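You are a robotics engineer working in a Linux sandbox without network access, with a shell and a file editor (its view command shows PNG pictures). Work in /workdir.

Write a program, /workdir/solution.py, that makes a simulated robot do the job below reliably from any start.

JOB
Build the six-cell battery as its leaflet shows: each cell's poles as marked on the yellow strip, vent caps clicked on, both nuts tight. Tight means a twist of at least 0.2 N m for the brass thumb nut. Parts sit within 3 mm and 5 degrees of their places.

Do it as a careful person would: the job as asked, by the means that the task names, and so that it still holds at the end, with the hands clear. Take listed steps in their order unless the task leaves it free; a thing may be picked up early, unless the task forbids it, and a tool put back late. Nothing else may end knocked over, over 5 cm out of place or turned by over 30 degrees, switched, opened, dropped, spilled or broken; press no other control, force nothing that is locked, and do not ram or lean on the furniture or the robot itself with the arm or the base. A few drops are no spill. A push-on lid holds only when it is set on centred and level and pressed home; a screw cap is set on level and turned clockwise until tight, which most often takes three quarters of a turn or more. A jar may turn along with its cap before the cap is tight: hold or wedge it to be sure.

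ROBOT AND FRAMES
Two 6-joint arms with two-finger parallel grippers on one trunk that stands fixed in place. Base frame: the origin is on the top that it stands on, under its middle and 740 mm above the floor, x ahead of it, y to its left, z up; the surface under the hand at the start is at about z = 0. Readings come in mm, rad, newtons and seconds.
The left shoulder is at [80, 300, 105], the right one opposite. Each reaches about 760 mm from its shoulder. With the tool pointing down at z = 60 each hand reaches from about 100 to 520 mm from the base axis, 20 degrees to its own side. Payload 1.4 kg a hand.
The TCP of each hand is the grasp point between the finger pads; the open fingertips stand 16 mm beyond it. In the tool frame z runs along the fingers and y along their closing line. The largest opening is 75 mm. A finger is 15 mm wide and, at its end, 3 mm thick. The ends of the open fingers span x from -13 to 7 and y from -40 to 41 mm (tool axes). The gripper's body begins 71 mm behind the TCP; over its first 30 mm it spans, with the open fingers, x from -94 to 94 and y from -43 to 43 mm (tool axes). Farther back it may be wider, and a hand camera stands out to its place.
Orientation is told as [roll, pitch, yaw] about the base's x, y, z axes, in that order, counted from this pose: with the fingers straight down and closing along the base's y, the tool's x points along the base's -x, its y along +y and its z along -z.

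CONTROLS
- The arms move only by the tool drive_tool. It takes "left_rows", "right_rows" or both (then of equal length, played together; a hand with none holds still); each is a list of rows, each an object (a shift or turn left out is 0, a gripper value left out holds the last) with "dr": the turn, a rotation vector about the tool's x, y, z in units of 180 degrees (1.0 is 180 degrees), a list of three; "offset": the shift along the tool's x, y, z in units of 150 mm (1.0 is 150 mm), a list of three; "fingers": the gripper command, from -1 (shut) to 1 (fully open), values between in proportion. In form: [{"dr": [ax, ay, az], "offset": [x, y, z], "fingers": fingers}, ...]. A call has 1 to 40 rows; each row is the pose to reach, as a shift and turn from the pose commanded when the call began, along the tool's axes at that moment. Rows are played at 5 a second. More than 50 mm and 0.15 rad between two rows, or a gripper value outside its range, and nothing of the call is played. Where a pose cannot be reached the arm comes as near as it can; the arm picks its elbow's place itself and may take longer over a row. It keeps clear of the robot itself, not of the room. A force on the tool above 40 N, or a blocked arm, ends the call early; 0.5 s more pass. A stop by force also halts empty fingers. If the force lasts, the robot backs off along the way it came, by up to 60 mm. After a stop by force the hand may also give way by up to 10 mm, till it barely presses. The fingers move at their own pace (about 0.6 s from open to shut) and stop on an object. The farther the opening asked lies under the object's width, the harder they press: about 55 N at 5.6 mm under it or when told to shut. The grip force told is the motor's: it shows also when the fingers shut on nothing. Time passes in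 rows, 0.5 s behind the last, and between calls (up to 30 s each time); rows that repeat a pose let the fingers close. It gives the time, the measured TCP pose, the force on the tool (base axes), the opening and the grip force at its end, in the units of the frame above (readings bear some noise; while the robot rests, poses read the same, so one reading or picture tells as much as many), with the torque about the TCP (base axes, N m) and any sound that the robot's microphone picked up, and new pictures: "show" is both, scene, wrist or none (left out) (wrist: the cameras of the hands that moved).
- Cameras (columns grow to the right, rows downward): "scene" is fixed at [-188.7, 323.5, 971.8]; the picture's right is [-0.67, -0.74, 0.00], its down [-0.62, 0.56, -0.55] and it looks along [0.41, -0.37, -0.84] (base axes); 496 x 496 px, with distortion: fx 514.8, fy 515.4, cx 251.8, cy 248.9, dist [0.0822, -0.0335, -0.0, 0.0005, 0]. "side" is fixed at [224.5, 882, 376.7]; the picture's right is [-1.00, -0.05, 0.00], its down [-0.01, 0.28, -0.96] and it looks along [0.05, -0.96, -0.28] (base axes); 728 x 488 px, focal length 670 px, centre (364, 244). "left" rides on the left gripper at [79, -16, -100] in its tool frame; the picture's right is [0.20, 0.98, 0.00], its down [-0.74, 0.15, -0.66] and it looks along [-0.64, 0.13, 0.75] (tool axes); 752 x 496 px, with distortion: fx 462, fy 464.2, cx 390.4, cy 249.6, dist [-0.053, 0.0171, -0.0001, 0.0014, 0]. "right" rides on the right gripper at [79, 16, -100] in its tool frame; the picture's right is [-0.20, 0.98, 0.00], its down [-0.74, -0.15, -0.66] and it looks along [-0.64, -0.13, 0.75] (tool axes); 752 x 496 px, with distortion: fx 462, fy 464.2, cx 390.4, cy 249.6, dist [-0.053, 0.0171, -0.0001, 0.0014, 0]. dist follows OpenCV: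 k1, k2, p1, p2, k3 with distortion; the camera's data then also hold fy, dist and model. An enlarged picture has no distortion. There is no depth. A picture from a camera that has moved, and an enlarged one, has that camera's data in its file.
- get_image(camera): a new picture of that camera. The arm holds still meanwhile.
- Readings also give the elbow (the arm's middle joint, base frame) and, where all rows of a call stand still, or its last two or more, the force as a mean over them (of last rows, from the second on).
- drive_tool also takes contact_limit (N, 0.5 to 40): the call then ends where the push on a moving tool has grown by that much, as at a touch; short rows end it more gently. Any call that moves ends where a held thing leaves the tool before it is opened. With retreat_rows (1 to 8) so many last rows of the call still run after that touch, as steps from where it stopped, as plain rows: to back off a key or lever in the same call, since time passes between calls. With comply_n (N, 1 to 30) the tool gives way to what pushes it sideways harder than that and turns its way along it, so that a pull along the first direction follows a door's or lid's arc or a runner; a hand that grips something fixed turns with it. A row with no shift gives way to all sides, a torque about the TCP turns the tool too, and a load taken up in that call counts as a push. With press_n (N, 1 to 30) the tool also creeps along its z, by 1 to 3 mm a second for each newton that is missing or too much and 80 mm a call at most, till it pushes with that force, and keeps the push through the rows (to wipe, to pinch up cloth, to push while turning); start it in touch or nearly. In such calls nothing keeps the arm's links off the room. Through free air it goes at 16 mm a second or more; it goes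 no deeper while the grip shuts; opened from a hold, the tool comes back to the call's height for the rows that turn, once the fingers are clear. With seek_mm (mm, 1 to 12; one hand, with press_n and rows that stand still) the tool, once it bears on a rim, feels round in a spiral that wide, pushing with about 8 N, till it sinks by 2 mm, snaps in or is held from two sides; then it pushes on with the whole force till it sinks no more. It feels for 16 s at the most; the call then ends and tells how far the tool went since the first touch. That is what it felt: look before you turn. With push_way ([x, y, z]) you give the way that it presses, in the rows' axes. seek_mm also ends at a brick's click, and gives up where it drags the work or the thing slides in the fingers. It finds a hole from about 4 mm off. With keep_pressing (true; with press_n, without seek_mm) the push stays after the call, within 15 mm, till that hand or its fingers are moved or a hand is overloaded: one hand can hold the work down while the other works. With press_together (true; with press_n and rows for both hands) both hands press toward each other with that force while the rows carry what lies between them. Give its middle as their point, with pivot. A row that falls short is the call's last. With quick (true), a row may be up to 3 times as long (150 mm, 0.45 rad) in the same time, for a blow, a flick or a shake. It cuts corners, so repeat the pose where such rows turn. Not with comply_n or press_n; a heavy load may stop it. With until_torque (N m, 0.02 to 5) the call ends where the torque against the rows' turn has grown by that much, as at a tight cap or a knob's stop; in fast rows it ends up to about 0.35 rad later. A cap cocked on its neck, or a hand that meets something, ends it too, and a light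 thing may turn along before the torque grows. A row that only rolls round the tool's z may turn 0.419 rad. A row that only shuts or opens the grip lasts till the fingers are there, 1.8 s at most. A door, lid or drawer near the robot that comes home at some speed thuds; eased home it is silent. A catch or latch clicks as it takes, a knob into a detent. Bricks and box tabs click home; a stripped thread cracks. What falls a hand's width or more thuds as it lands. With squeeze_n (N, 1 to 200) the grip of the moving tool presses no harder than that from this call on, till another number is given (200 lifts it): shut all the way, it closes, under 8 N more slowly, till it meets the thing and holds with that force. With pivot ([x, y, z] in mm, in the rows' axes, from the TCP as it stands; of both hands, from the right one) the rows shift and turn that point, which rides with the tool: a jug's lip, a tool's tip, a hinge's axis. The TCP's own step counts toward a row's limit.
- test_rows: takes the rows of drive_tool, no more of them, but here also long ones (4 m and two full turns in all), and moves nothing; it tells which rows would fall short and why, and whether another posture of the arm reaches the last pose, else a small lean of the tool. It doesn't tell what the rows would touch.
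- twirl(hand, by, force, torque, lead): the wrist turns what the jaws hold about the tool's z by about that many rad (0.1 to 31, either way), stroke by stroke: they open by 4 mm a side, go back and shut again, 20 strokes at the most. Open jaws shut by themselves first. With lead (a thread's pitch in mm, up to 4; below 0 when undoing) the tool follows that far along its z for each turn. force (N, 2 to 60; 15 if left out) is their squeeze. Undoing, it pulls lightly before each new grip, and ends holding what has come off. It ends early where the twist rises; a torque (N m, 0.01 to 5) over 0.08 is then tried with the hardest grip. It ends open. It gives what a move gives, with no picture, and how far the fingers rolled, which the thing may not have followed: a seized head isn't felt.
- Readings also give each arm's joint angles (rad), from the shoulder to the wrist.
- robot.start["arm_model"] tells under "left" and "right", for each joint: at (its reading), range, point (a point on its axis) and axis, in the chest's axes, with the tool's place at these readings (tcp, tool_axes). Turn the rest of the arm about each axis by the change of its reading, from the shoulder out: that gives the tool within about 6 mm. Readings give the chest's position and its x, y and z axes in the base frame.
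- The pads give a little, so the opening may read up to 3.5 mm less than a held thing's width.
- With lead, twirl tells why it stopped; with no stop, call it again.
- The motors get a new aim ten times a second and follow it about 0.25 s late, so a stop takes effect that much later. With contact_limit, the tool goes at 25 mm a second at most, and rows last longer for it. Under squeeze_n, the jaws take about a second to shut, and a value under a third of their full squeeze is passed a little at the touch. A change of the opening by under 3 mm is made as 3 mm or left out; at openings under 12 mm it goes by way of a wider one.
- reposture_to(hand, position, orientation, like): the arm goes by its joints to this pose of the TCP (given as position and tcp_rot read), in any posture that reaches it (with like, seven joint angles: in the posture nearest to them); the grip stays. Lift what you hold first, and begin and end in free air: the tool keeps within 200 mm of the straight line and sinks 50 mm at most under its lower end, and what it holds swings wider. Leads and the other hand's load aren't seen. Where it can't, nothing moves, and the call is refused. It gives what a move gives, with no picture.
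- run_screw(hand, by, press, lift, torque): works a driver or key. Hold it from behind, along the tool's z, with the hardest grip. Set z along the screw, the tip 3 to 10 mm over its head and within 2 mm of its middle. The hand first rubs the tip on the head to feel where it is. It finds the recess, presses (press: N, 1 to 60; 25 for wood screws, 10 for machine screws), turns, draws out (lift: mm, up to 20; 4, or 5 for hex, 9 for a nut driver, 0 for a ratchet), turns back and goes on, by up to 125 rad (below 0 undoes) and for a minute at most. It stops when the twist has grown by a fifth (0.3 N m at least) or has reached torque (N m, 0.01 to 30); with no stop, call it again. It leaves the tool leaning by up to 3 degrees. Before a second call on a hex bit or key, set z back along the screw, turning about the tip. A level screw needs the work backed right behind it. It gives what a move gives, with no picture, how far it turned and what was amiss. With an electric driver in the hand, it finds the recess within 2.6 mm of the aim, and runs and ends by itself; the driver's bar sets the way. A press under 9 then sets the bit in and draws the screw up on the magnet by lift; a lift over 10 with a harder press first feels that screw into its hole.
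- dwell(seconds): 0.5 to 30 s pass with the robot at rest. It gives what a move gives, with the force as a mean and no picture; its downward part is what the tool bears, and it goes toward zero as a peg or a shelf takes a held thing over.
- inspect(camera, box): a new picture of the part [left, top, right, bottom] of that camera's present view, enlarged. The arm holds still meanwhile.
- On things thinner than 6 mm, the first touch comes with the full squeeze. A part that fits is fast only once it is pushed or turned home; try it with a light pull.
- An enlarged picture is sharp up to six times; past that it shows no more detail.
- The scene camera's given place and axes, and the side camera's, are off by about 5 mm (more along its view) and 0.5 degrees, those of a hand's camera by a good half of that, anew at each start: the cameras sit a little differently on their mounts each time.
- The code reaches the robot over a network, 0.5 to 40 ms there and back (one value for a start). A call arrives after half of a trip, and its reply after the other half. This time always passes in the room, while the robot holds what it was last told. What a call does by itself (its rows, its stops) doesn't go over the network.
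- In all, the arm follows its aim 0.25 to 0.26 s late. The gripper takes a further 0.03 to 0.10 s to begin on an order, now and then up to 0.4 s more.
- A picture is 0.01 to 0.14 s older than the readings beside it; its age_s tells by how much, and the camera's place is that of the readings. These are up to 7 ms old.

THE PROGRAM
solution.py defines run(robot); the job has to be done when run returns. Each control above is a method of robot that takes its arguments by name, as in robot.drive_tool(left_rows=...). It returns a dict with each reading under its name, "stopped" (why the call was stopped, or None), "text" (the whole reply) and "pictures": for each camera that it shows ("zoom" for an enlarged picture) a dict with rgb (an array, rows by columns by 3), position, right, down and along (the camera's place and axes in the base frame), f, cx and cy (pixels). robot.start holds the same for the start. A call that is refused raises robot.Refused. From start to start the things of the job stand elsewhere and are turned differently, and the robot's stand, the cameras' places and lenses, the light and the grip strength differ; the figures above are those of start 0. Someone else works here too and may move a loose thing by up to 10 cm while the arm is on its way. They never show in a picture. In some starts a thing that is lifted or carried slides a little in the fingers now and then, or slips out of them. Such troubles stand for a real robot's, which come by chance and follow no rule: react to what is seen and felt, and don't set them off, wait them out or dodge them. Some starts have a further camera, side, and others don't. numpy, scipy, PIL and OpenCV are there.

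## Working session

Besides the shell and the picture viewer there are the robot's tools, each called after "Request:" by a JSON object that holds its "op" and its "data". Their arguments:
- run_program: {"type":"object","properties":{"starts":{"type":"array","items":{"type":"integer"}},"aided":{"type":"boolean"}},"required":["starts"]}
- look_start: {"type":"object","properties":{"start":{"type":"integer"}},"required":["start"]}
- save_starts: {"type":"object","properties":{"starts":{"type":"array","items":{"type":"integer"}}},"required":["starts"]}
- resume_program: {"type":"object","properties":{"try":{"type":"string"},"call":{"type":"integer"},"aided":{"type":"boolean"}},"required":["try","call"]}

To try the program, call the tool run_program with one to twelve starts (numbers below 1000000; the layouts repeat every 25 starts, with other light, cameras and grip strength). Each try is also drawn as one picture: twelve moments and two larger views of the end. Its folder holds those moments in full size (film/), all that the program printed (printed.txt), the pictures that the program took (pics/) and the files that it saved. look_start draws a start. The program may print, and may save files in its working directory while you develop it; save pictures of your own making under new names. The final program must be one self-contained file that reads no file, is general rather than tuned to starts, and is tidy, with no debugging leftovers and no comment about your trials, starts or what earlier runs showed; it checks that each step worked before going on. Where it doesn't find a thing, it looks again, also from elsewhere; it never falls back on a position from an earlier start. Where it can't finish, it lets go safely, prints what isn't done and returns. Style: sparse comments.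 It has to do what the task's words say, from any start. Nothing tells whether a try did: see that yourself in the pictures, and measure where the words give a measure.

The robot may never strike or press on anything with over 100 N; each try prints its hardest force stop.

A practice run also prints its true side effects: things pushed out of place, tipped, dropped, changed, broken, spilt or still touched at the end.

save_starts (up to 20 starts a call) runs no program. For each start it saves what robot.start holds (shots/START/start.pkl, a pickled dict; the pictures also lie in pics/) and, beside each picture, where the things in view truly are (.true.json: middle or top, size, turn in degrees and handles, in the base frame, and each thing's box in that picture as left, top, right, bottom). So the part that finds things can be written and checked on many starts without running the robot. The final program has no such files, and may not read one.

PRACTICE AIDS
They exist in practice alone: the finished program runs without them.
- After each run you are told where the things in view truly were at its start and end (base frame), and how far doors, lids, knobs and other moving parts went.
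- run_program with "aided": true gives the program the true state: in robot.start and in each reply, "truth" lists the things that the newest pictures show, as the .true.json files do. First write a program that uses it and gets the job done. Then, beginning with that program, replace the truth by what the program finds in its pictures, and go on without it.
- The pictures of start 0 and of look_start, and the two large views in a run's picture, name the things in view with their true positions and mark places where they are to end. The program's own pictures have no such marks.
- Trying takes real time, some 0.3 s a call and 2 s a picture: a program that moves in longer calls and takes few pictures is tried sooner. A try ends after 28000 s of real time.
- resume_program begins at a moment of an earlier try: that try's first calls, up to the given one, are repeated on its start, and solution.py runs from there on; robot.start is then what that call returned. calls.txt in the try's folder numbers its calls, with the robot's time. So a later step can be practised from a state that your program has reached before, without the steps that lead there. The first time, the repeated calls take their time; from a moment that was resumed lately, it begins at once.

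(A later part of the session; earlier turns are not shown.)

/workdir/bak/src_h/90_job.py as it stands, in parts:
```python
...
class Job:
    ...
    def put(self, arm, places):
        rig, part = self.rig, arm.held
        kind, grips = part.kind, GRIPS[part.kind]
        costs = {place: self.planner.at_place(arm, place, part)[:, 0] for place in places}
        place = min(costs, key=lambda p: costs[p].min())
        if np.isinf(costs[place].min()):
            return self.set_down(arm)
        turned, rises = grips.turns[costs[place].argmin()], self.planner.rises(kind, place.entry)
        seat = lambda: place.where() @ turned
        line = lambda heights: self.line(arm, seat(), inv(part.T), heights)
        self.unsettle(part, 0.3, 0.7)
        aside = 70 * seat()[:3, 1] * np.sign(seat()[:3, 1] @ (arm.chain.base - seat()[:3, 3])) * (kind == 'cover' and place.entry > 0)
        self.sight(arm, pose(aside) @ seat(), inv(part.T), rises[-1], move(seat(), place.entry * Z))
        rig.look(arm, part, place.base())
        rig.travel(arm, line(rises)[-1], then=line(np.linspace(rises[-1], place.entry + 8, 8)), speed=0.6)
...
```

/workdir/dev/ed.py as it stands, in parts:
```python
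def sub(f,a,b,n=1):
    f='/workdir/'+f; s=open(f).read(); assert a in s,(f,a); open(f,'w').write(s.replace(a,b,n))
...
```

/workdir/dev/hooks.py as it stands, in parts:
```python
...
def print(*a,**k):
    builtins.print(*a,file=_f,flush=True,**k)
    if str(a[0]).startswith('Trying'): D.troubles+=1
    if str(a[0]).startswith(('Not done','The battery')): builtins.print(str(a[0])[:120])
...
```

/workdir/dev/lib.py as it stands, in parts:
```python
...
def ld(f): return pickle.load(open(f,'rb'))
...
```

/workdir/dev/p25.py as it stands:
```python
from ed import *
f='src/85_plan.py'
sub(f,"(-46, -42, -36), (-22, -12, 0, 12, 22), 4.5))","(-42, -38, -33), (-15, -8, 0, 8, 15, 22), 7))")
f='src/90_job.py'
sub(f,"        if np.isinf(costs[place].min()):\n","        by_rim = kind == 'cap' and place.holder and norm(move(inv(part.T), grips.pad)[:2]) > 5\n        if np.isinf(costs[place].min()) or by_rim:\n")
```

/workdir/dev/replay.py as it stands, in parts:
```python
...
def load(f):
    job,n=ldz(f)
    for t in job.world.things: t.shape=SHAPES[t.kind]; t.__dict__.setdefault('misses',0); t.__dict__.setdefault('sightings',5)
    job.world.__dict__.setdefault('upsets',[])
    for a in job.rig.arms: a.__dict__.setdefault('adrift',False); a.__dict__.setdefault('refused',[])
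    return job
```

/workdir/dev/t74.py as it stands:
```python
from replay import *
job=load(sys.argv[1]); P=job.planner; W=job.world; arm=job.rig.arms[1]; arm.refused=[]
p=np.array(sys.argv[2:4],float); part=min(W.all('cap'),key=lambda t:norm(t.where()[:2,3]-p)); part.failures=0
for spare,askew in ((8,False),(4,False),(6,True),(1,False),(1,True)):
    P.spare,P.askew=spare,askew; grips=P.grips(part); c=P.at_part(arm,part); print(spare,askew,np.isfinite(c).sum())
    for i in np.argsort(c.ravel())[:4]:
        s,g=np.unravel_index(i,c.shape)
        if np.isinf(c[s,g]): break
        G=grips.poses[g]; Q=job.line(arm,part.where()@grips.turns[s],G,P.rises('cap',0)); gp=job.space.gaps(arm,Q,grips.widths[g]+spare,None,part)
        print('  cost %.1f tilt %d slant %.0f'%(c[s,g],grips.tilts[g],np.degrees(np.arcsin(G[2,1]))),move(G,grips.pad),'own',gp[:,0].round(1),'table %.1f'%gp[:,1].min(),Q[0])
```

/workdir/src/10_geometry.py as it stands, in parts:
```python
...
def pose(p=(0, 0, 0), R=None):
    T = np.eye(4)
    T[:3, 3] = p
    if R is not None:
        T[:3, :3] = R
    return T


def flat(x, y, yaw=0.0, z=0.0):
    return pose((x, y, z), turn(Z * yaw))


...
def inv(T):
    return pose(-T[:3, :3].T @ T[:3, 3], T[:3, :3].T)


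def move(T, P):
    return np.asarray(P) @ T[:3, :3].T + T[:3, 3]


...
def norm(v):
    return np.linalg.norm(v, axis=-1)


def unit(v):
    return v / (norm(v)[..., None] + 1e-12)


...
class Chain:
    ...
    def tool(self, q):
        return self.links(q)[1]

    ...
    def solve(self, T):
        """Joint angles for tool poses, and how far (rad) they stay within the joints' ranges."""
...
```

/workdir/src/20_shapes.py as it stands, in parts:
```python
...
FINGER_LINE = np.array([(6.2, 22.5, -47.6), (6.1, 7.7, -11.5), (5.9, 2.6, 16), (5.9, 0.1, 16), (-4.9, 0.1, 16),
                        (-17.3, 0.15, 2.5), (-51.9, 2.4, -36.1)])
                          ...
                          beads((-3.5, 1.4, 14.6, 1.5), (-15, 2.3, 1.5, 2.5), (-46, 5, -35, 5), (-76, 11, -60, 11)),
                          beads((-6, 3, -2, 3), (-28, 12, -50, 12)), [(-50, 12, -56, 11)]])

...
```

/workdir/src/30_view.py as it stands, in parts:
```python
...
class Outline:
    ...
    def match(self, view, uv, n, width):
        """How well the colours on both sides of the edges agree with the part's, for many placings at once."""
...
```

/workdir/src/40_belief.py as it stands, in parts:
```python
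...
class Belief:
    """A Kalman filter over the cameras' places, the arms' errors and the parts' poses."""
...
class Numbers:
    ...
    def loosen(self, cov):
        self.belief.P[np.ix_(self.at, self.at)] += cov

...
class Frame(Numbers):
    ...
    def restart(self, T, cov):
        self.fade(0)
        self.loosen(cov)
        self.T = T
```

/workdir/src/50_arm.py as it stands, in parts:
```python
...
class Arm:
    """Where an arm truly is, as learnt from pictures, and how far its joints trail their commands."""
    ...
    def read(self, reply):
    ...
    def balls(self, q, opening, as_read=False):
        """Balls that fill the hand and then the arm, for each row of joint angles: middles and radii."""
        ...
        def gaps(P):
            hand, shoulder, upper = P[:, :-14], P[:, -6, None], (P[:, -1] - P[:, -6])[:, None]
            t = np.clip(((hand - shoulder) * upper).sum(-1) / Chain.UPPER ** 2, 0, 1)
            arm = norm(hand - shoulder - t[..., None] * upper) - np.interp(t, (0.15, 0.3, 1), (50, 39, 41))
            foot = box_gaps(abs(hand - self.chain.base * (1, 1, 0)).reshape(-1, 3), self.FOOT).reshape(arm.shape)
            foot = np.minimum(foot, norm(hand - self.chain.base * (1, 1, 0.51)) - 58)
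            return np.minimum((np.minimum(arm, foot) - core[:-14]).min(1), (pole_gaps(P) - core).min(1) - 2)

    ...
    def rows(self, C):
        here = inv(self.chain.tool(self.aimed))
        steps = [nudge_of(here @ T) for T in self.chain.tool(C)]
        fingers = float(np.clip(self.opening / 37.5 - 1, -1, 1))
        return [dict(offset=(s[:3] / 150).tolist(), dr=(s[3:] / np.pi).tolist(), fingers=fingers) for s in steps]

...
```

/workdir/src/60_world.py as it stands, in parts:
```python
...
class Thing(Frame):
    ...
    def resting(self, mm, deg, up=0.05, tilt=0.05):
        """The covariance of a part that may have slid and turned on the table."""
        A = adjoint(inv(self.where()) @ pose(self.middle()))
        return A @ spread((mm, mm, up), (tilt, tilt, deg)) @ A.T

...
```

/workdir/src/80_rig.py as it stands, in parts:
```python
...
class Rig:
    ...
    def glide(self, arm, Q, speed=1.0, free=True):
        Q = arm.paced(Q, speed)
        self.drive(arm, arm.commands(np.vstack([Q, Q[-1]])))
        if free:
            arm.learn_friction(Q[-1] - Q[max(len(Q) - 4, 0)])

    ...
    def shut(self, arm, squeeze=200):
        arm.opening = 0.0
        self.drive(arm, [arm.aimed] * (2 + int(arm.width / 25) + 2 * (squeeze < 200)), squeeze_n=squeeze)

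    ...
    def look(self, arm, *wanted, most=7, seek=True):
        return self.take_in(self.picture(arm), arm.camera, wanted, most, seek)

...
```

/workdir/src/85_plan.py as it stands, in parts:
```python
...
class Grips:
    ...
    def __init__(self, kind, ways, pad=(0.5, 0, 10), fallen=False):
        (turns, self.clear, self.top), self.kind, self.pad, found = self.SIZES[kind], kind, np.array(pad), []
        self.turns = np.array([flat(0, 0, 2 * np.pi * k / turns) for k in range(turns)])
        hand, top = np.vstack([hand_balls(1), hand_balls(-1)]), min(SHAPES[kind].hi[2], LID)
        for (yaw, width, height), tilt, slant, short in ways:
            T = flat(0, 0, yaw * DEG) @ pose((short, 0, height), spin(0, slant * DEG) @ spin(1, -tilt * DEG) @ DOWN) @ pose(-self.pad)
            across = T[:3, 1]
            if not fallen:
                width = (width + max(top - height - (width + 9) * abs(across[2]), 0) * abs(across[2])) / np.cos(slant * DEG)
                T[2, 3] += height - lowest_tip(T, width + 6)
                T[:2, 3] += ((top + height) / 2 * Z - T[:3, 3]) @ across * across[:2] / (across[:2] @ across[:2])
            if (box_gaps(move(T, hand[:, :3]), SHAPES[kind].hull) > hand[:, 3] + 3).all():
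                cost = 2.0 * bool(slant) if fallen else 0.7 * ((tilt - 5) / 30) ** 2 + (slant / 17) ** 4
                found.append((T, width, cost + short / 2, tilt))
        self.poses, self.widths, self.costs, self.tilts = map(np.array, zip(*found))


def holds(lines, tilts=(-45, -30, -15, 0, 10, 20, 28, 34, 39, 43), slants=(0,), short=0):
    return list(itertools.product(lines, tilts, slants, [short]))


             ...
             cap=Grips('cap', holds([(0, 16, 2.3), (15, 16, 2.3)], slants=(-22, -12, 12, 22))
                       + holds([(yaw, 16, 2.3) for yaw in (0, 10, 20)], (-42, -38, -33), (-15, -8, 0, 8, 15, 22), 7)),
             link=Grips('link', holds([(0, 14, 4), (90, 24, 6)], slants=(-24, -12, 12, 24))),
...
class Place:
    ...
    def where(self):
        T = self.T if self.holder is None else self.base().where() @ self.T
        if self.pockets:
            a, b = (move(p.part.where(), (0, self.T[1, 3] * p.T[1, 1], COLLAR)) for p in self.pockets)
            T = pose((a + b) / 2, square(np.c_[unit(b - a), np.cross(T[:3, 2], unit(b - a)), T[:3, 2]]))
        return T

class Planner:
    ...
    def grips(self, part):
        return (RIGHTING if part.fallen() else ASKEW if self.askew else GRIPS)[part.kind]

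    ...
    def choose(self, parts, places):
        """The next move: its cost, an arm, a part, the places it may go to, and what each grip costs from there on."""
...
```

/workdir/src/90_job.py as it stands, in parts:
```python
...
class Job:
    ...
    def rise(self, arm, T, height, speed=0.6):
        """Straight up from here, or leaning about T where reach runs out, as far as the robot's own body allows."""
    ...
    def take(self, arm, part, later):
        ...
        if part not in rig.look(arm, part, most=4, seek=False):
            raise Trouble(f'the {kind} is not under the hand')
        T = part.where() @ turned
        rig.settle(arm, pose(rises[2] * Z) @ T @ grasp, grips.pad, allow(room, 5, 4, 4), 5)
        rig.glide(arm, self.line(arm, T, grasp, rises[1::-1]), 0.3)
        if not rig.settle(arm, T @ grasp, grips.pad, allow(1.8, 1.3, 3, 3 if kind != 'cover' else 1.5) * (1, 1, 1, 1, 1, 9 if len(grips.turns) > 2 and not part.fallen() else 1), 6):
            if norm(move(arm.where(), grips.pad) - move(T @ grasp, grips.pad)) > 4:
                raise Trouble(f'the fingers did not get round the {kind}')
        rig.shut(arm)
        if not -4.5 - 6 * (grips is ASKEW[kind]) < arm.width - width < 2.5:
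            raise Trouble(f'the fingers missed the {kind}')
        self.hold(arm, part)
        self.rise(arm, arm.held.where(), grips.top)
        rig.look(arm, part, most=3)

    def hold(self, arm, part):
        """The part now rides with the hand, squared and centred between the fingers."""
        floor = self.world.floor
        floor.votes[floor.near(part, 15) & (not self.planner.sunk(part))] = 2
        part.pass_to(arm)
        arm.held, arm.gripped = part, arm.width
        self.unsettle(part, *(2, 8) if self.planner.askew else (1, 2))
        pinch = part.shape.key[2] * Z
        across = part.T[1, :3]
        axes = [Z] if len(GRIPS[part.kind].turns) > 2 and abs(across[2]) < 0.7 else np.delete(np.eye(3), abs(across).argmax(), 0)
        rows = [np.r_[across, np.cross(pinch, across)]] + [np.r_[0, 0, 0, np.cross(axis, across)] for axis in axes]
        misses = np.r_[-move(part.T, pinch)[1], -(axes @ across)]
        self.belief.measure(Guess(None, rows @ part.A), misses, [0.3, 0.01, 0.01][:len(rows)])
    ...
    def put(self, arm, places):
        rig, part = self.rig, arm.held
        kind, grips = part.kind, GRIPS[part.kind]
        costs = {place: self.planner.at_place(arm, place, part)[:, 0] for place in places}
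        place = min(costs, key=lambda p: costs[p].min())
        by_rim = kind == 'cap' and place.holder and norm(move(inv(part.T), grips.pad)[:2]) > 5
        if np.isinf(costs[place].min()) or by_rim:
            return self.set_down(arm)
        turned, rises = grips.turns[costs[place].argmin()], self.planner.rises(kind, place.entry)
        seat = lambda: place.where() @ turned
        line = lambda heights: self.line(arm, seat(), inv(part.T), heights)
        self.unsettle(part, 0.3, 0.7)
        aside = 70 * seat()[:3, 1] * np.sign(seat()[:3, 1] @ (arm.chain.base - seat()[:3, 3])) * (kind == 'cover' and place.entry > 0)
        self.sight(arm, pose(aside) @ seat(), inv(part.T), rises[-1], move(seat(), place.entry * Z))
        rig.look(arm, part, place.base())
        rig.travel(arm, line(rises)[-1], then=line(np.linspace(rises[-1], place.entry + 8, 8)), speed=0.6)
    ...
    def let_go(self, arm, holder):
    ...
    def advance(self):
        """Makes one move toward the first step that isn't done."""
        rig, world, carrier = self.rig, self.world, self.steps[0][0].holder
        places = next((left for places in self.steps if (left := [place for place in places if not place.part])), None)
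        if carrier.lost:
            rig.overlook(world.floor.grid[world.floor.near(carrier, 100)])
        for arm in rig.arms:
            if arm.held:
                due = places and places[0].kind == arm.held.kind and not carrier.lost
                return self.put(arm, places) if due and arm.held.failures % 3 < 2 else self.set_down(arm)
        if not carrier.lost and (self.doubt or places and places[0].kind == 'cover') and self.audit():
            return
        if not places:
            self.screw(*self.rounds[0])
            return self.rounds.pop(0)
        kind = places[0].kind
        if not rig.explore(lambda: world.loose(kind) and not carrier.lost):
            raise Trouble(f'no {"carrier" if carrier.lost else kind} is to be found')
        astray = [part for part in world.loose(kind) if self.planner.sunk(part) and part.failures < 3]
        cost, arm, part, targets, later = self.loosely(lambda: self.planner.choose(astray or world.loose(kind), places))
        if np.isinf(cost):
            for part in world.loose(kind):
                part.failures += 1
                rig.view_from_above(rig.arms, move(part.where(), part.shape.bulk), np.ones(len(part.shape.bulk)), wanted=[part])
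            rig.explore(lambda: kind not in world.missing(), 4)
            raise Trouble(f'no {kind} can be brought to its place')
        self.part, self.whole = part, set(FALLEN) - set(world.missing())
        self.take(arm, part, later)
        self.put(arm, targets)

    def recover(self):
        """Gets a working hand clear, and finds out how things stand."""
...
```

View /workdir/dev/m1.png

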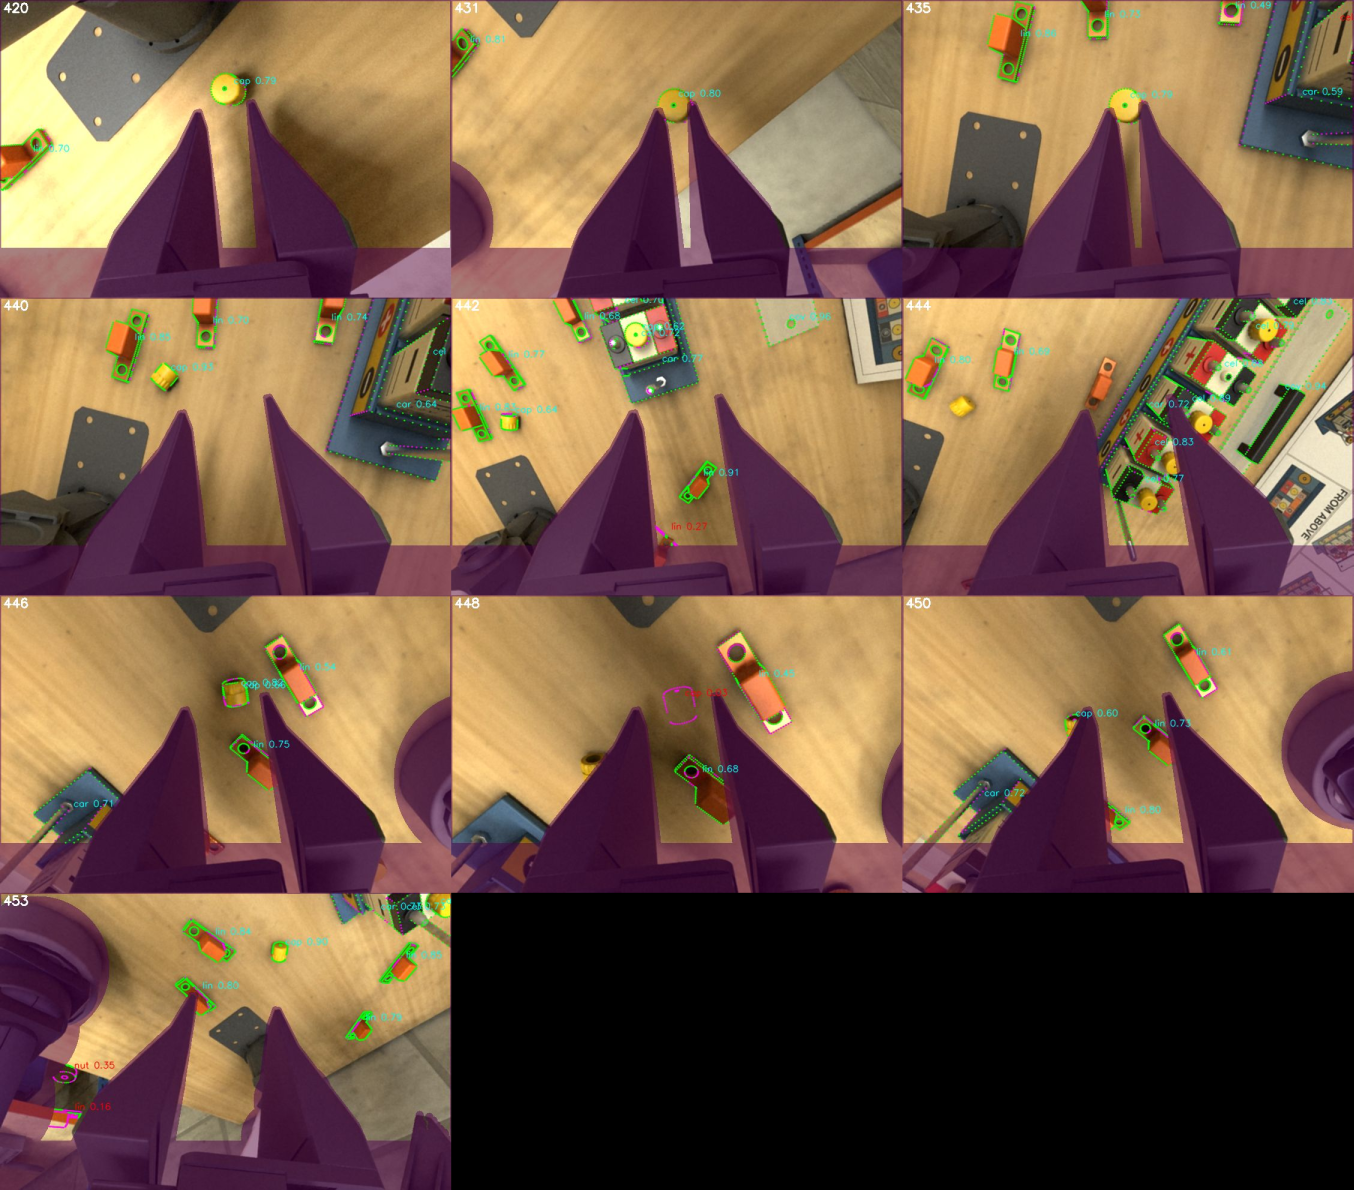

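```bash
cd /workdir && export OMP_NUM_THREADS=1 && grep -n -A6 "^def lowest_tip" src/*.py | cut -c1-200; cat > dev/t75.py <<'E'
from replay import *
import re
start=ld('shots/1/start.pkl'); arm=Arm(Belief(),start,'right'); rows=[]
for d in sorted(glob.glob('runs/03[2-7]_*')+glob.glob('runs/042*')):
    if not os.path.exists(d+'/log.pkl'): continue
    log={l['n']:l for l in ld(d+'/log.pkl')}; L=open(d+'/log.txt').read().split('\n'); kind=None
    for a,b in zip(L,L[1:]):
        m=re.match(r'\s+choose.*(left|right) (\w+) at',a)
        if m: kind=m[2]
        m=re.match(r'\s+settle (\d+) (\d+) \[(.*)\] -> \[(.*)\]',a)
        if m and ('hold' in b or 'did not get' in b) and kind in('cap','link','nut'):
            n=int(m[1])+int(m[2]); l=log[n]; T=arm.chain.tool(l['q']); e=np.array(m[4].split(),float); e0=np.array(m[3].split(),float)
            rows.append((kind,np.degrees(np.arcsin(-T[2,0])),np.degrees(np.arcsin(T[2,1])),int(m[2]),e0[2],e[2],l['F'][2],d[5:],n))
for k in('cap','link','nut'):
    R=[r for r in rows if r[0]==k]; A=np.array([r[1:7] for r in R])
    for lo in range(-50,50,10):
        m=(A[:,0]>=lo)&(A[:,0]<lo+10)
        if m.any(): print(k,lo,m.sum(),'steps %.1f e0 %.1f e %.1f (min %.1f) Fz %.1f (max %.1f)'%(A[m,2].mean(),A[m,3].mean(),A[m,4].mean(),A[m,4].min(),A[m,5].mean(),A[m,5].max()))
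for r in rows:
    if r[6]>4: print(r[0],np.array(r[1:7]),r[7:])
E
PYTHONPATH=$PYTHONPATH:dev python3 dev/t75.py
```

```text
src/20_shapes.py:247:def lowest_tip(T, opening):
src/20_shapes.py-248-    """The height of the fingers' lowest point, by pose of the tool."""
src/20_shapes.py-249-    up = T[..., 2, :3]
src/20_shapes.py-250-    return T[..., 2, 3] + (up[..., ::2] @ FINGER_LINE[:, ::2].T - abs(up[..., 1:2]) * (FINGER_LINE[:, 1] + np.expand_dims(opening, -1) / 2)).min(-1)
src/20_shapes.py-251-
src/20_shapes.py-252-
src/20_shapes.py-253-def camera_mount(side):
cap -50 3 steps 6.0 e0 -2.6 e -4.2 (min -4.9) Fz 8.7 (max 9.4)
cap -40 5 steps 6.0 e0 -4.1 e -4.3 (min -4.7) Fz 7.5 (max 9.4)
cap -30 13 steps 5.6 e0 -5.2 e -5.5 (min -8.0) Fz 6.8 (max 11.9)
cap -20 3 steps 0.3 e0 0.7 e 0.2 (min -0.6) Fz 0.9 (max 1.2)
cap 0 10 steps 1.9 e0 -1.5 e -1.1 (min -7.3) Fz 3.4 (max 16.4)
cap 10 37 steps 0.8 e0 -0.6 e -0.7 (min -7.7) Fz 2.5 (max 19.1)
cap 20 38 steps 0.5 e0 0.1 e -0.0 (min -1.2) Fz 1.0 (max 2.2)
cap 30 26 steps 1.2 e0 -0.5 e -0.4 (min -4.7) Fz 1.0 (max 5.2)
cap 40 6 steps 1.5 e0 -1.3 e -1.7 (min -5.2) Fz 2.4 (max 7.2)
link -20 1 steps 0.0 e0 0.1 e 0.1 (min 0.1) Fz 1.1 (max 1.1)
link 0 5 steps 0.4 e0 0.1 e 0.0 (min -0.8) Fz 0.7 (max 1.6)
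link 10 19 steps 0.8 e0 0.4 e 0.4 (min -0.9) Fz 0.8 (max 2.4)
link 20 32 steps 0.5 e0 0.4 e 0.0 (min -1.5) Fz 1.0 (max 2.3)
link 30 4 steps 1.8 e0 1.0 e -0.4 (min -1.9) Fz 1.2 (max 1.3)
link 40 1 steps 0.0 e0 -0.6 e -0.6 (min -0.6) Fz 1.5 (max 1.5)
nut 0 1 steps 1.0 e0 1.6 e -0.4 (min -0.4) Fz 0.2 (max 0.2)
nut 10 4 steps 0.5 e0 0.5 e -0.1 (min -0.5) Fz 0.8 (max 1.4)
nut 20 11 steps 0.5 e0 -0.3 e 0.3 (min -0.4) Fz 1.1 (max 2.1)
nut 30 4 steps 0.0 e0 0.1 e 0.1 (min -0.4) Fz 1.0 (max 1.5)
cap [-26.93 -20.82   6.    -7.6   -8.    11.9 ] ('034_start114', 356)
cap [-30.14 -13.73   6.    -4.5   -4.7    9.4 ] ('036_start138', 391)
cap [37.7 20.3  6.  -5.  -4.7  5.2] ('036_start138', 405)
cap [-31.   -13.61   6.    -4.3   -4.4    6.7 ] ('036_start138', 419)
cap [41.2  20.05  6.   -5.5  -5.2   7.2 ] ('036_start138', 433)
cap [-30.6  -13.71   6.    -4.    -4.4    7.7 ] ('036_start138', 480)
cap [-29.62 -13.46   6.    -3.9   -4.1    7.9 ] ('036_start138', 493)
cap [-30.42 -13.84   6.    -3.9   -4.2    6.1 ] ('036_start138', 509)
cap [-30.71 -13.7    6.    -3.8   -3.9    7.7 ] ('036_start138', 522)
cap [-23.49  24.34   6.    -6.5   -7.2    6.7 ] ('036_start139', 366)
cap [-24.01  24.85   6.    -6.6   -6.9    4.5 ] ('036_start139', 381)
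cap [-24.41  25.07   6.    -6.3   -6.5    6.9 ] ('036_start139', 395)
cap [-23.09  24.62   6.    -5.8   -6.4    7.6 ] ('036_start139', 408)
cap [-23.32  24.52   6.    -5.4   -6.2   11.2 ] ('036_start139', 435)
cap [-23.03  24.58   6.    -5.8   -5.9   11.2 ] ('036_start139', 448)
cap [-23.09  24.62   6.    -5.4   -5.6   11.6 ] ('036_start139', 461)
cap [-23.2   24.55   6.    -5.5   -6.3    4.3 ] ('036_start139', 475)
cap [ 9.97 28.23  6.   -7.6  -7.3  16.4 ] ('037_start164', 373)
cap [16.9  26.06  6.   -7.9  -7.7  17.3 ] ('037_start164', 388)
cap [16.62 27.02  6.   -7.5  -6.9  19.1 ] ('037_start164', 402)
cap [ 9.22 28.58  6.   -7.2  -7.1  12.1 ] ('037_start164', 418)
cap [ 16.21 -29.09   6.    -7.6   -7.7   17.4 ] ('037_start164', 433)
cap [-40.51  -6.39   6.    -3.4   -4.6    8.7 ] ('042_start162', 399)
cap [-41.31  -5.03   6.    -2.6   -4.9    8.1 ] ('042_start162', 414)
cap [-40.28  -5.02   6.    -1.8   -3.1    9.4 ] ('042_start162', 428)
```

```bash
cd /workdir && export OMP_NUM_THREADS=1 && grep -n -A3 "^FINGER_LINE" src/*.py | cut -c1-220; cat > dev/t76.py <<'E'
from replay import *
for d,ns in (('042_start162',(399,414)),('037_start164',(373,388,402,418,433)),('036_start139',(366,381,395,408,435)),('036_start138',(391,405,419,433,480,493))):
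  log={l['n']:l for l in ld('runs/'+d+'/log.pkl')}
  for n in ns:
    f='runs/%s/job%04d.pkl'%(d,n)
    if not os.path.exists(f): continue
    job=load(f); arm=[a for a in job.rig.arms if a.name==log[n]['arm']][0]; T=arm.where()
    pts=np.array([(x,s*(y+arm.width/2),z) for x,y,z in FINGER_LINE for s in(1,-1)]); P=move(T,pts); i=P[:,2].argmin()
    B,r=arm.balls(arm.q,arm.width); k=(B[0,64:,2]-r[64:]).argmin()
    F,Tq=arm.force,arm.torque*1000; c=np.cross(F,Tq)/(F@F); 
    print(d,n,'tilt %.0f slant %.0f w %.0f'%(np.degrees(np.arcsin(-T[2,0])),np.degrees(np.arcsin(T[2,1])),arm.width),'lowest',pts[i],'z %.1f'%P[i,2],'body %.1f'%(B[0,64+k,2]-r[64+k]),'F',F,'contact(tool)',c@T[:3,:3], 'cap',job.part.where()[:3,3])
E
PYTHONPATH=$PYTHONPATH:dev python3 dev/t76.py
```

```text
src/20_shapes.py:229:FINGER_LINE = np.array([(6.2, 22.5, -47.6), (6.1, 7.7, -11.5), (5.9, 2.6, 16), (5.9, 0.1, 16), (-4.9, 0.1, 16),
src/20_shapes.py-230-                        (-17.3, 0.15, 2.5), (-51.9, 2.4, -36.1)])
src/20_shapes.py-231-FINGER_PIECES = [np.array([(6, 0, 16), (6, 2.7, 16), (-5, 0, 16), (-5, 2.7, 16), (6, 0, -12), (6, 7.8, -12), (-30, 0, -12),
src/20_shapes.py-232-                           (-30, 3, -12)]),
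042_start162 399 tilt -38 slant -9 w 23 lowest [-4.9  11.65 16.  ] z 6.7 body 12.7 F [2.2 3.6 8.7] contact(tool) [-80.22  11.2  -88.14] cap [ -10.58 -291.12    0.01]
042_start162 414 tilt -39 slant -8 w 23 lowest [-4.9 11.8 16. ] z 7.2 body 12.5 F [2.1 0.7 8.1] contact(tool) [-64.99  12.12 -84.55] cap [ -10.28 -290.74    0.02]
037_start164 373 tilt 5 slant 33 w 37 lowest [  5.9 -21.   16. ] z 0.5 body 53.9 F [ 3.2 -0.1 16.4] contact(tool) [  4.72 -10.89  -5.13] cap [ 157.11 -258.35    7.92]
037_start164 388 tilt 13 slant 31 w 37 lowest [  5.9 -21.   16. ] z 0.7 body 53.7 F [ 4.9 -1.8 17.3] contact(tool) [ 3.87 -9.43 -3.4 ] cap [ 157.42 -258.53    7.96]
037_start164 402 tilt 12 slant 32 w 37 lowest [  5.9 -21.   16. ] z -0.3 body 53.7 F [ 6.3 -0.5 19.1] contact(tool) [ 7.67 -8.04 -4.57] cap [ 157.55 -258.76    7.98]
037_start164 418 tilt 4 slant 33 w 37 lowest [  5.9 -21.1  16. ] z 0.3 body 53.6 F [ 1.  -2.  12.1] contact(tool) [ 5.91 -9.67 -4.26] cap [ 157.43 -258.75    8.  ]
037_start164 433 tilt 20 slant -31 w 37 lowest [ 5.9 21.1 16. ] z 0.4 body 51.2 F [ 6.3  1.5 17.4] contact(tool) [-3.23 11.64 -1.9 ] cap [ 158.02 -259.37    8.16]
036_start139 366 tilt -29 slant 24 w 41 lowest [ -4.9 -20.8  16. ] z 3.6 body 18.5 F [ 3.4 -3.8  6.7] contact(tool) [-5.25 -9.42 -0.11] cap [ 140.16 -343.43    0.02]
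036_start139 381 tilt -29 slant 25 w 41 lowest [ -4.9 -20.8  16. ] z 3.1 body 16.6 F [-0.1 -1.2  4.5] contact(tool) [  2.13 -19.58  -2.65] cap [ 140.34 -343.28    0.04]
036_start139 395 tilt -30 slant 25 w 41 lowest [ -4.9 -20.8  16. ] z 2.7 body 15.2 F [ 0.5 -0.7  6.9] contact(tool) [ -6.52 -14.67  -9.42] cap [ 140.46 -343.23    0.05]
036_start139 408 tilt -28 slant 25 w 41 lowest [ -4.9  -20.65  16.  ] z 2.9 body 18.2 F [ 6.  -3.4  7.6] contact(tool) [  1.15 -15.2   -2.03] cap [ 140.52 -343.24    0.07]
036_start139 435 tilt -29 slant 24 w 41 lowest [ -4.9  -20.65  16.  ] z 2.6 body 17.7 F [ 6.9 -4.3 11.2] contact(tool) [ -0.65 -12.9   -2.02] cap [ 140.64 -343.24    0.08]
036_start138 391 tilt -31 slant -12 w 38 lowest [-4.9 19.2 16. ] z 5.6 body 25.9 F [ 1.9 -3.3  9.4] contact(tool) [-12.84  21.56 -12.43] cap [ 142.98 -299.33    0.02]
036_start138 405 tilt 36 slant 24 w 41 lowest [  5.9 -23.2  16. ] z 0.1 body 35.4 F [-2.3 -1.7  5.2] contact(tool) [ -2.48 -16.09  -0.76] cap [ 643.09 -440.41    0.  ]
036_start138 419 tilt -32 slant -12 w 38 lowest [-4.9 19.3 16. ] z 5.3 body 24.1 F [ 0.7 -1.3  6.7] contact(tool) [-0.15 20.65 -7.65] cap [ 142.36 -299.62    0.03]
036_start138 433 tilt 39 slant 24 w 41 lowest [  5.9 -23.2  16. ] z 0.6 body 27.4 F [-0.7 -3.5  7.2] contact(tool) [ 7.27 -8.3  -5.69] cap [ 642.62 -440.67    0.  ]
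036_start138 480 tilt -31 slant -12 w 40 lowest [-4.9  19.85 16.  ] z 5.1 body 24.9 F [ 1.6 -1.   7.7] contact(tool) [-10.63  21.28  -8.48] cap [ 142.58 -299.64    0.05]
036_start138 493 tilt -30 slant -12 w 40 lowest [-4.9  19.85 16.  ] z 5.0 body 26.7 F [ 3.7 -1.5  7.9] contact(tool) [ 0.8  18.2  -2.19] cap [ 142.61 -299.74    0.06]
```

```bash
cd /workdir && ls runs/042_start162/film runs/042_start162/pics | head -60; python3 - <<'E'
import cv2,numpy as np,glob
a=cv2.imread('shots/12/pics/000_scene.png'); b=cv2.imread('shots/12/pics/000_side.png')
fs=sorted(glob.glob('runs/042_start162/pics/*right.png')); c=cv2.imread(fs[3]); print(fs[3])
cv2.imwrite('dev/m1.png',np.hstack([a[:488],b,c[:488,100:]]))
E
```

```text
runs/042_start162/film:
00_636s.png
01_636s.png
02_669s.png
03_669s.png
04_714s.png
05_714s.png
06_753s.png
07_753s.png
08_795s.png
09_795s.png
10_795s.png
11_795s.png

runs/042_start162/pics:
432_right.json
432_right.png
434_right.json
434_right.png
436_right.json
436_right.png
438_right.json
438_right.png
449_right.json
449_right.png
451_right.json
451_right.png
453_right.json
453_right.png
464_right.json
464_right.png
467_right.json
467_right.png
469_right.json
469_right.png
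480_right.json
480_right.png
485_right.json
485_right.png
490_right.json
490_right.png
492_right.json
492_right.png
494_right.json
494_right.png
496_right.json
496_right.png
498_right.json
498_right.png
500_right.json
500_right.png
504_left.json
504_left.png
runs/042_start162/pics/438_right.png
```

View /workdir/dev/m1.png

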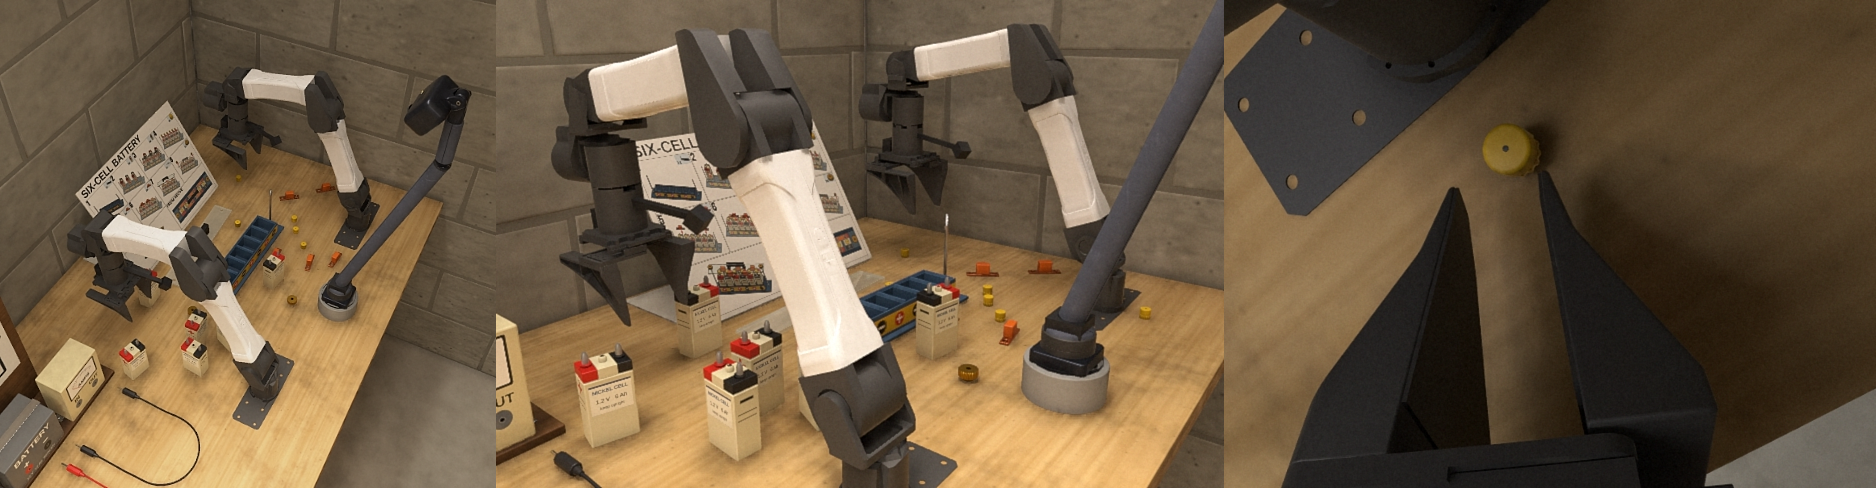

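```bash
cd /workdir && export OMP_NUM_THREADS=1 && cat > dev/p26.py <<'E'
from ed import *
f='src/20_shapes.py'
sub(f,"""    up = T[..., 2, :3]
    return T[..., 2, 3] + (up[..., ::2] @ FINGER_LINE[:, ::2].T - abs(up[..., 1:2]) * (FINGER_LINE[:, 1] + np.expand_dims(opening, -1) / 2)).min(-1)""",
"""    up, P = T[..., 2, :3], np.vstack([FINGER_LINE, (-12, 1.5, 16)])
    return T[..., 2, 3] + (up[..., ::2] @ P[:, ::2].T - abs(up[..., 1:2]) * (P[:, 1] + np.expand_dims(opening, -1) / 2)).min(-1)""")
sub(f,"[(-50, 12, -56, 11)]])","[(-50, 12, -56, 11), (-9.5, 1.4, 14, 1.5)]])")
f='src/85_plan.py'
sub(f,"found.append((T, width, cost + short / 2, tilt))","found.append((T, width, cost + short, tilt, short))")
sub(f,"self.poses, self.widths, self.costs, self.tilts =","self.poses, self.widths, self.costs, self.tilts, self.shorts =")
sub(f,"holds([(yaw, 16, 2.3) for yaw in (0, 10, 20)], (-42, -38, -33), (-15, -8, 0, 8, 15, 22), 7))","holds([(yaw, 16, 1.2) for yaw in (0, 10, 20)], (-40, -35, -30), (-14, -7, 0, 7, 14), 6.5))")
f='src/90_job.py'
sub(f,"        by_rim = kind == 'cap' and place.holder and norm(move(inv(part.T), grips.pad)[:2]) > 5\n        if np.isinf(costs[place].min()) or by_rim:\n","        if np.isinf(costs[place].min()):\n")
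sub(f,"""        rig.shut(arm)
        if not -4.5""","""        rig.shut(arm, 12 if grips.shorts[choice[1]] else 200)
        if not -4.5""")
sub(f,"""        self.hold(arm, part)
        self.rise(arm, arm.held.where(), grips.top)
        rig.look(arm, part, most=3)
""","""        self.hold(arm, part)
        if grips.shorts[choice[1]]:
            self.draw_out(arm, part)
        self.rise(arm, part.where(), grips.top)
        rig.look(arm, part, most=3)

    def draw_out(self, arm, part):
        \"\"\"Draws a part that could only be pinched by its rim back to where the fingers get round it.\"\"\"
        back = -unit(arm.where()[:3, 2] * (1, 1, 0))
        Q, room = arm.solve(np.array([pose(k * back + 3 * Z) for k in range(0, 41, 4)]) @ arm.where())
        Q = Q[:1 + np.argmin(np.r_[(room > 0.03) & (self.space.gaps(arm, Q, arm.width)[:, 2:].min(1) > 1), False][1:])]
        self.rig.glide(arm, np.vstack([Q, arm.solve(pose(-2.5 * Z) @ arm.where(Q[-1]))[0]]), 0.2, False)
        self.let_go(arm, None)
        part.restart(flat(*part.T[:2, 3]), np.zeros((6, 6)))
        part.loosen(part.resting(5, 4))
""")
sub(f,"""        self.take(arm, part, later)
        self.put(arm, targets)
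""","""        self.take(arm, part, later)
        if arm.held:
            self.put(arm, targets)
""")
E
cd dev && python3 p26.py && cd .. && grep -n "^def flat" -A3 src/10_geometry.py; PYTHONPATH=$PYTHONPATH:dev python3 dev/t74.py runs/041_start162/job0392.pkl -10 -291; PYTHONPATH=$PYTHONPATH:dev python3 dev/t74.py /tmp/sv139.pkl 130 -338; cat dev/t40.py | head -30
```

```text
30:def flat(x, y, yaw=0.0, z=0.0):
31-    return pose((x, y, z), turn(Z * yaw))
32-
33-
8 False 0
4 False 0
6 True 1
  cost 18.3 tilt -40 slant -7 [ 6.5   0.85 15.35] own [-0.1  2.5  6.7 18.  27.7 34.6] table 6.0 [ 2.86  0.25  2.35  1.27  0.03 -0.13]
1 False 0
1 True 20
  cost 18.2 tilt -40 slant -7 [ 6.5   0.85 15.35] own [-0.1  2.8  6.9 18.  27.7 34.6] table 6.3 [ 2.86  0.25  2.35  1.27  0.03 -0.13]
  cost 19.1 tilt -35 slant -7 [ 5.84  2.96 14.81] own [-0.5  1.1  4.2 20.2 33.  40. ] table 8.1 [ 2.75  0.15  2.4   1.24  0.05 -0.19]
  cost 21.3 tilt -40 slant -7 [ 5.82  3.02 15.35] own [-0.8  1.   4.4 21.2 32.2 40. ] table 6.3 [ 2.74  0.24  2.36  1.27  0.06 -0.17]
  cost 22.5 tilt -30 slant -7 [ 6.28  1.82 14.18] own [-1.4 -0.8  1.2 16.7 40.  40. ] table 8.0 [ 2.65  0.04  2.44  1.21  0.07 -0.25]
8 False 0
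4 False 0
6 True 18
  cost 6.4 tilt -30 slant 12 [ 0.   -1.55 16.31] own [ 1.8  1.   1.2 12.5 29.6 36.7] table 8.8 [-0.02  0.01  2.49  1.12 -0.07  0.6 ]
  cost 7.3 tilt -15 slant -22 [-0.72  2.69 15.9 ] own [ 4.4  5.6  7.3 19.9 37.9 40. ] table 8.2 [-0.36 -0.13  2.5   1.11 -0.2  -0.49]
  cost 7.4 tilt -30 slant -22 [-0.96  3.57 18.14] own [ 8.1 12.4 16.6 31.3 40.  40. ] table 8.6 [-0.49  0.13  2.4   1.16 -0.14 -0.42]
  cost 7.5 tilt -30 slant 22 [ 0.   -3.69 18.14] own [ 7.1 10.8 14.9 25.1 36.8 40. ] table 8.6 [-0.49  0.13  2.4   1.17  0.08  0.64]
1 False 0
1 True 29
  cost 5.5 tilt -30 slant 12 [ 0.   -1.55 16.31] own [ 2.3  2.5  2.8 14.3 31.7 38.9] table 9.3 [-0.02  0.01  2.49  1.12 -0.07  0.6 ]
  cost 7.1 tilt -30 slant -22 [-0.96  3.57 18.14] own [ 9.8 14.1 18.3 31.9 40.  40. ] table 9.6 [-0.49  0.13  2.4   1.16 -0.14 -0.42]
  cost 7.2 tilt -15 slant -22 [-0.72  2.69 15.9 ] own [ 4.4  5.6  7.3 19.9 37.9 40. ] table 9.2 [-0.36 -0.13  2.5   1.11 -0.2  -0.49]
  cost 7.3 tilt -15 slant -22 [ 0.    2.79 15.9 ] own [ 3.9  6.5  9.9 24.  40.  40. ] table 9.2 [-0.53 -0.11  2.49  1.12 -0.16 -0.58]
from lib import *
import json,collections
class R0:
    def __init__(s,st): s.start=ld(f'/workdir/shots/{st}/start.pkl')
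    def get_image(s,camera): return s.start
def mk(st):
    job=Job(R0(st)); rig=job.rig; W=job.world
    v=rig.picture(); 
    W.find(v,rig.scene.guess,['leaflet'])
    tr={}
    for f in glob.glob(f'/workdir/shots/{st}/pics/*.true.json'):
        for t in json.load(open(f))['things']: tr[(t['name'],*t['centre'])]=t
    for kind,T in truth(tr.values()):
        t=Thing(job.belief,kind,T,spread(1,1)); t.fit=True; W.things.append(t)
    W.floor.take(v,rig.scene.T,W.unhidden(v,rig.scene.T))
    for t in W.things:
        if t.kind!='leaflet':
            a=W.floor.near(t,15+0.6*min(t.shape.hi[2],110)); W.floor.votes[a]=np.maximum(W.floor.votes[a],1)
    W.floor.survey()
    for a in rig.arms: a.q=PARK.copy(); a.aimed=PARK.copy()
    return job
def plan(job,st):
    W=job.world; rig=job.rig; P=job.planner
    print('==',st,'missing',{k:COUNT[k]-len(W.all(k)) for k in W.missing()},'floor',W.floor.lo,W.floor.hi,'carrier',[(t.T[:2,3],round(yaw_of(t.T)/DEG)) for t in W.all('carrier')],flush=True)
    if not W.all('carrier'): return
    if not W.strip: W.strip=9; W.marks[0]=9*(-1)**np.arange(6)
    rig.view_from_above=lambda *a,**k:None
    job.lay_out()
    for places in job.steps:
        for _ in range(14):
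```

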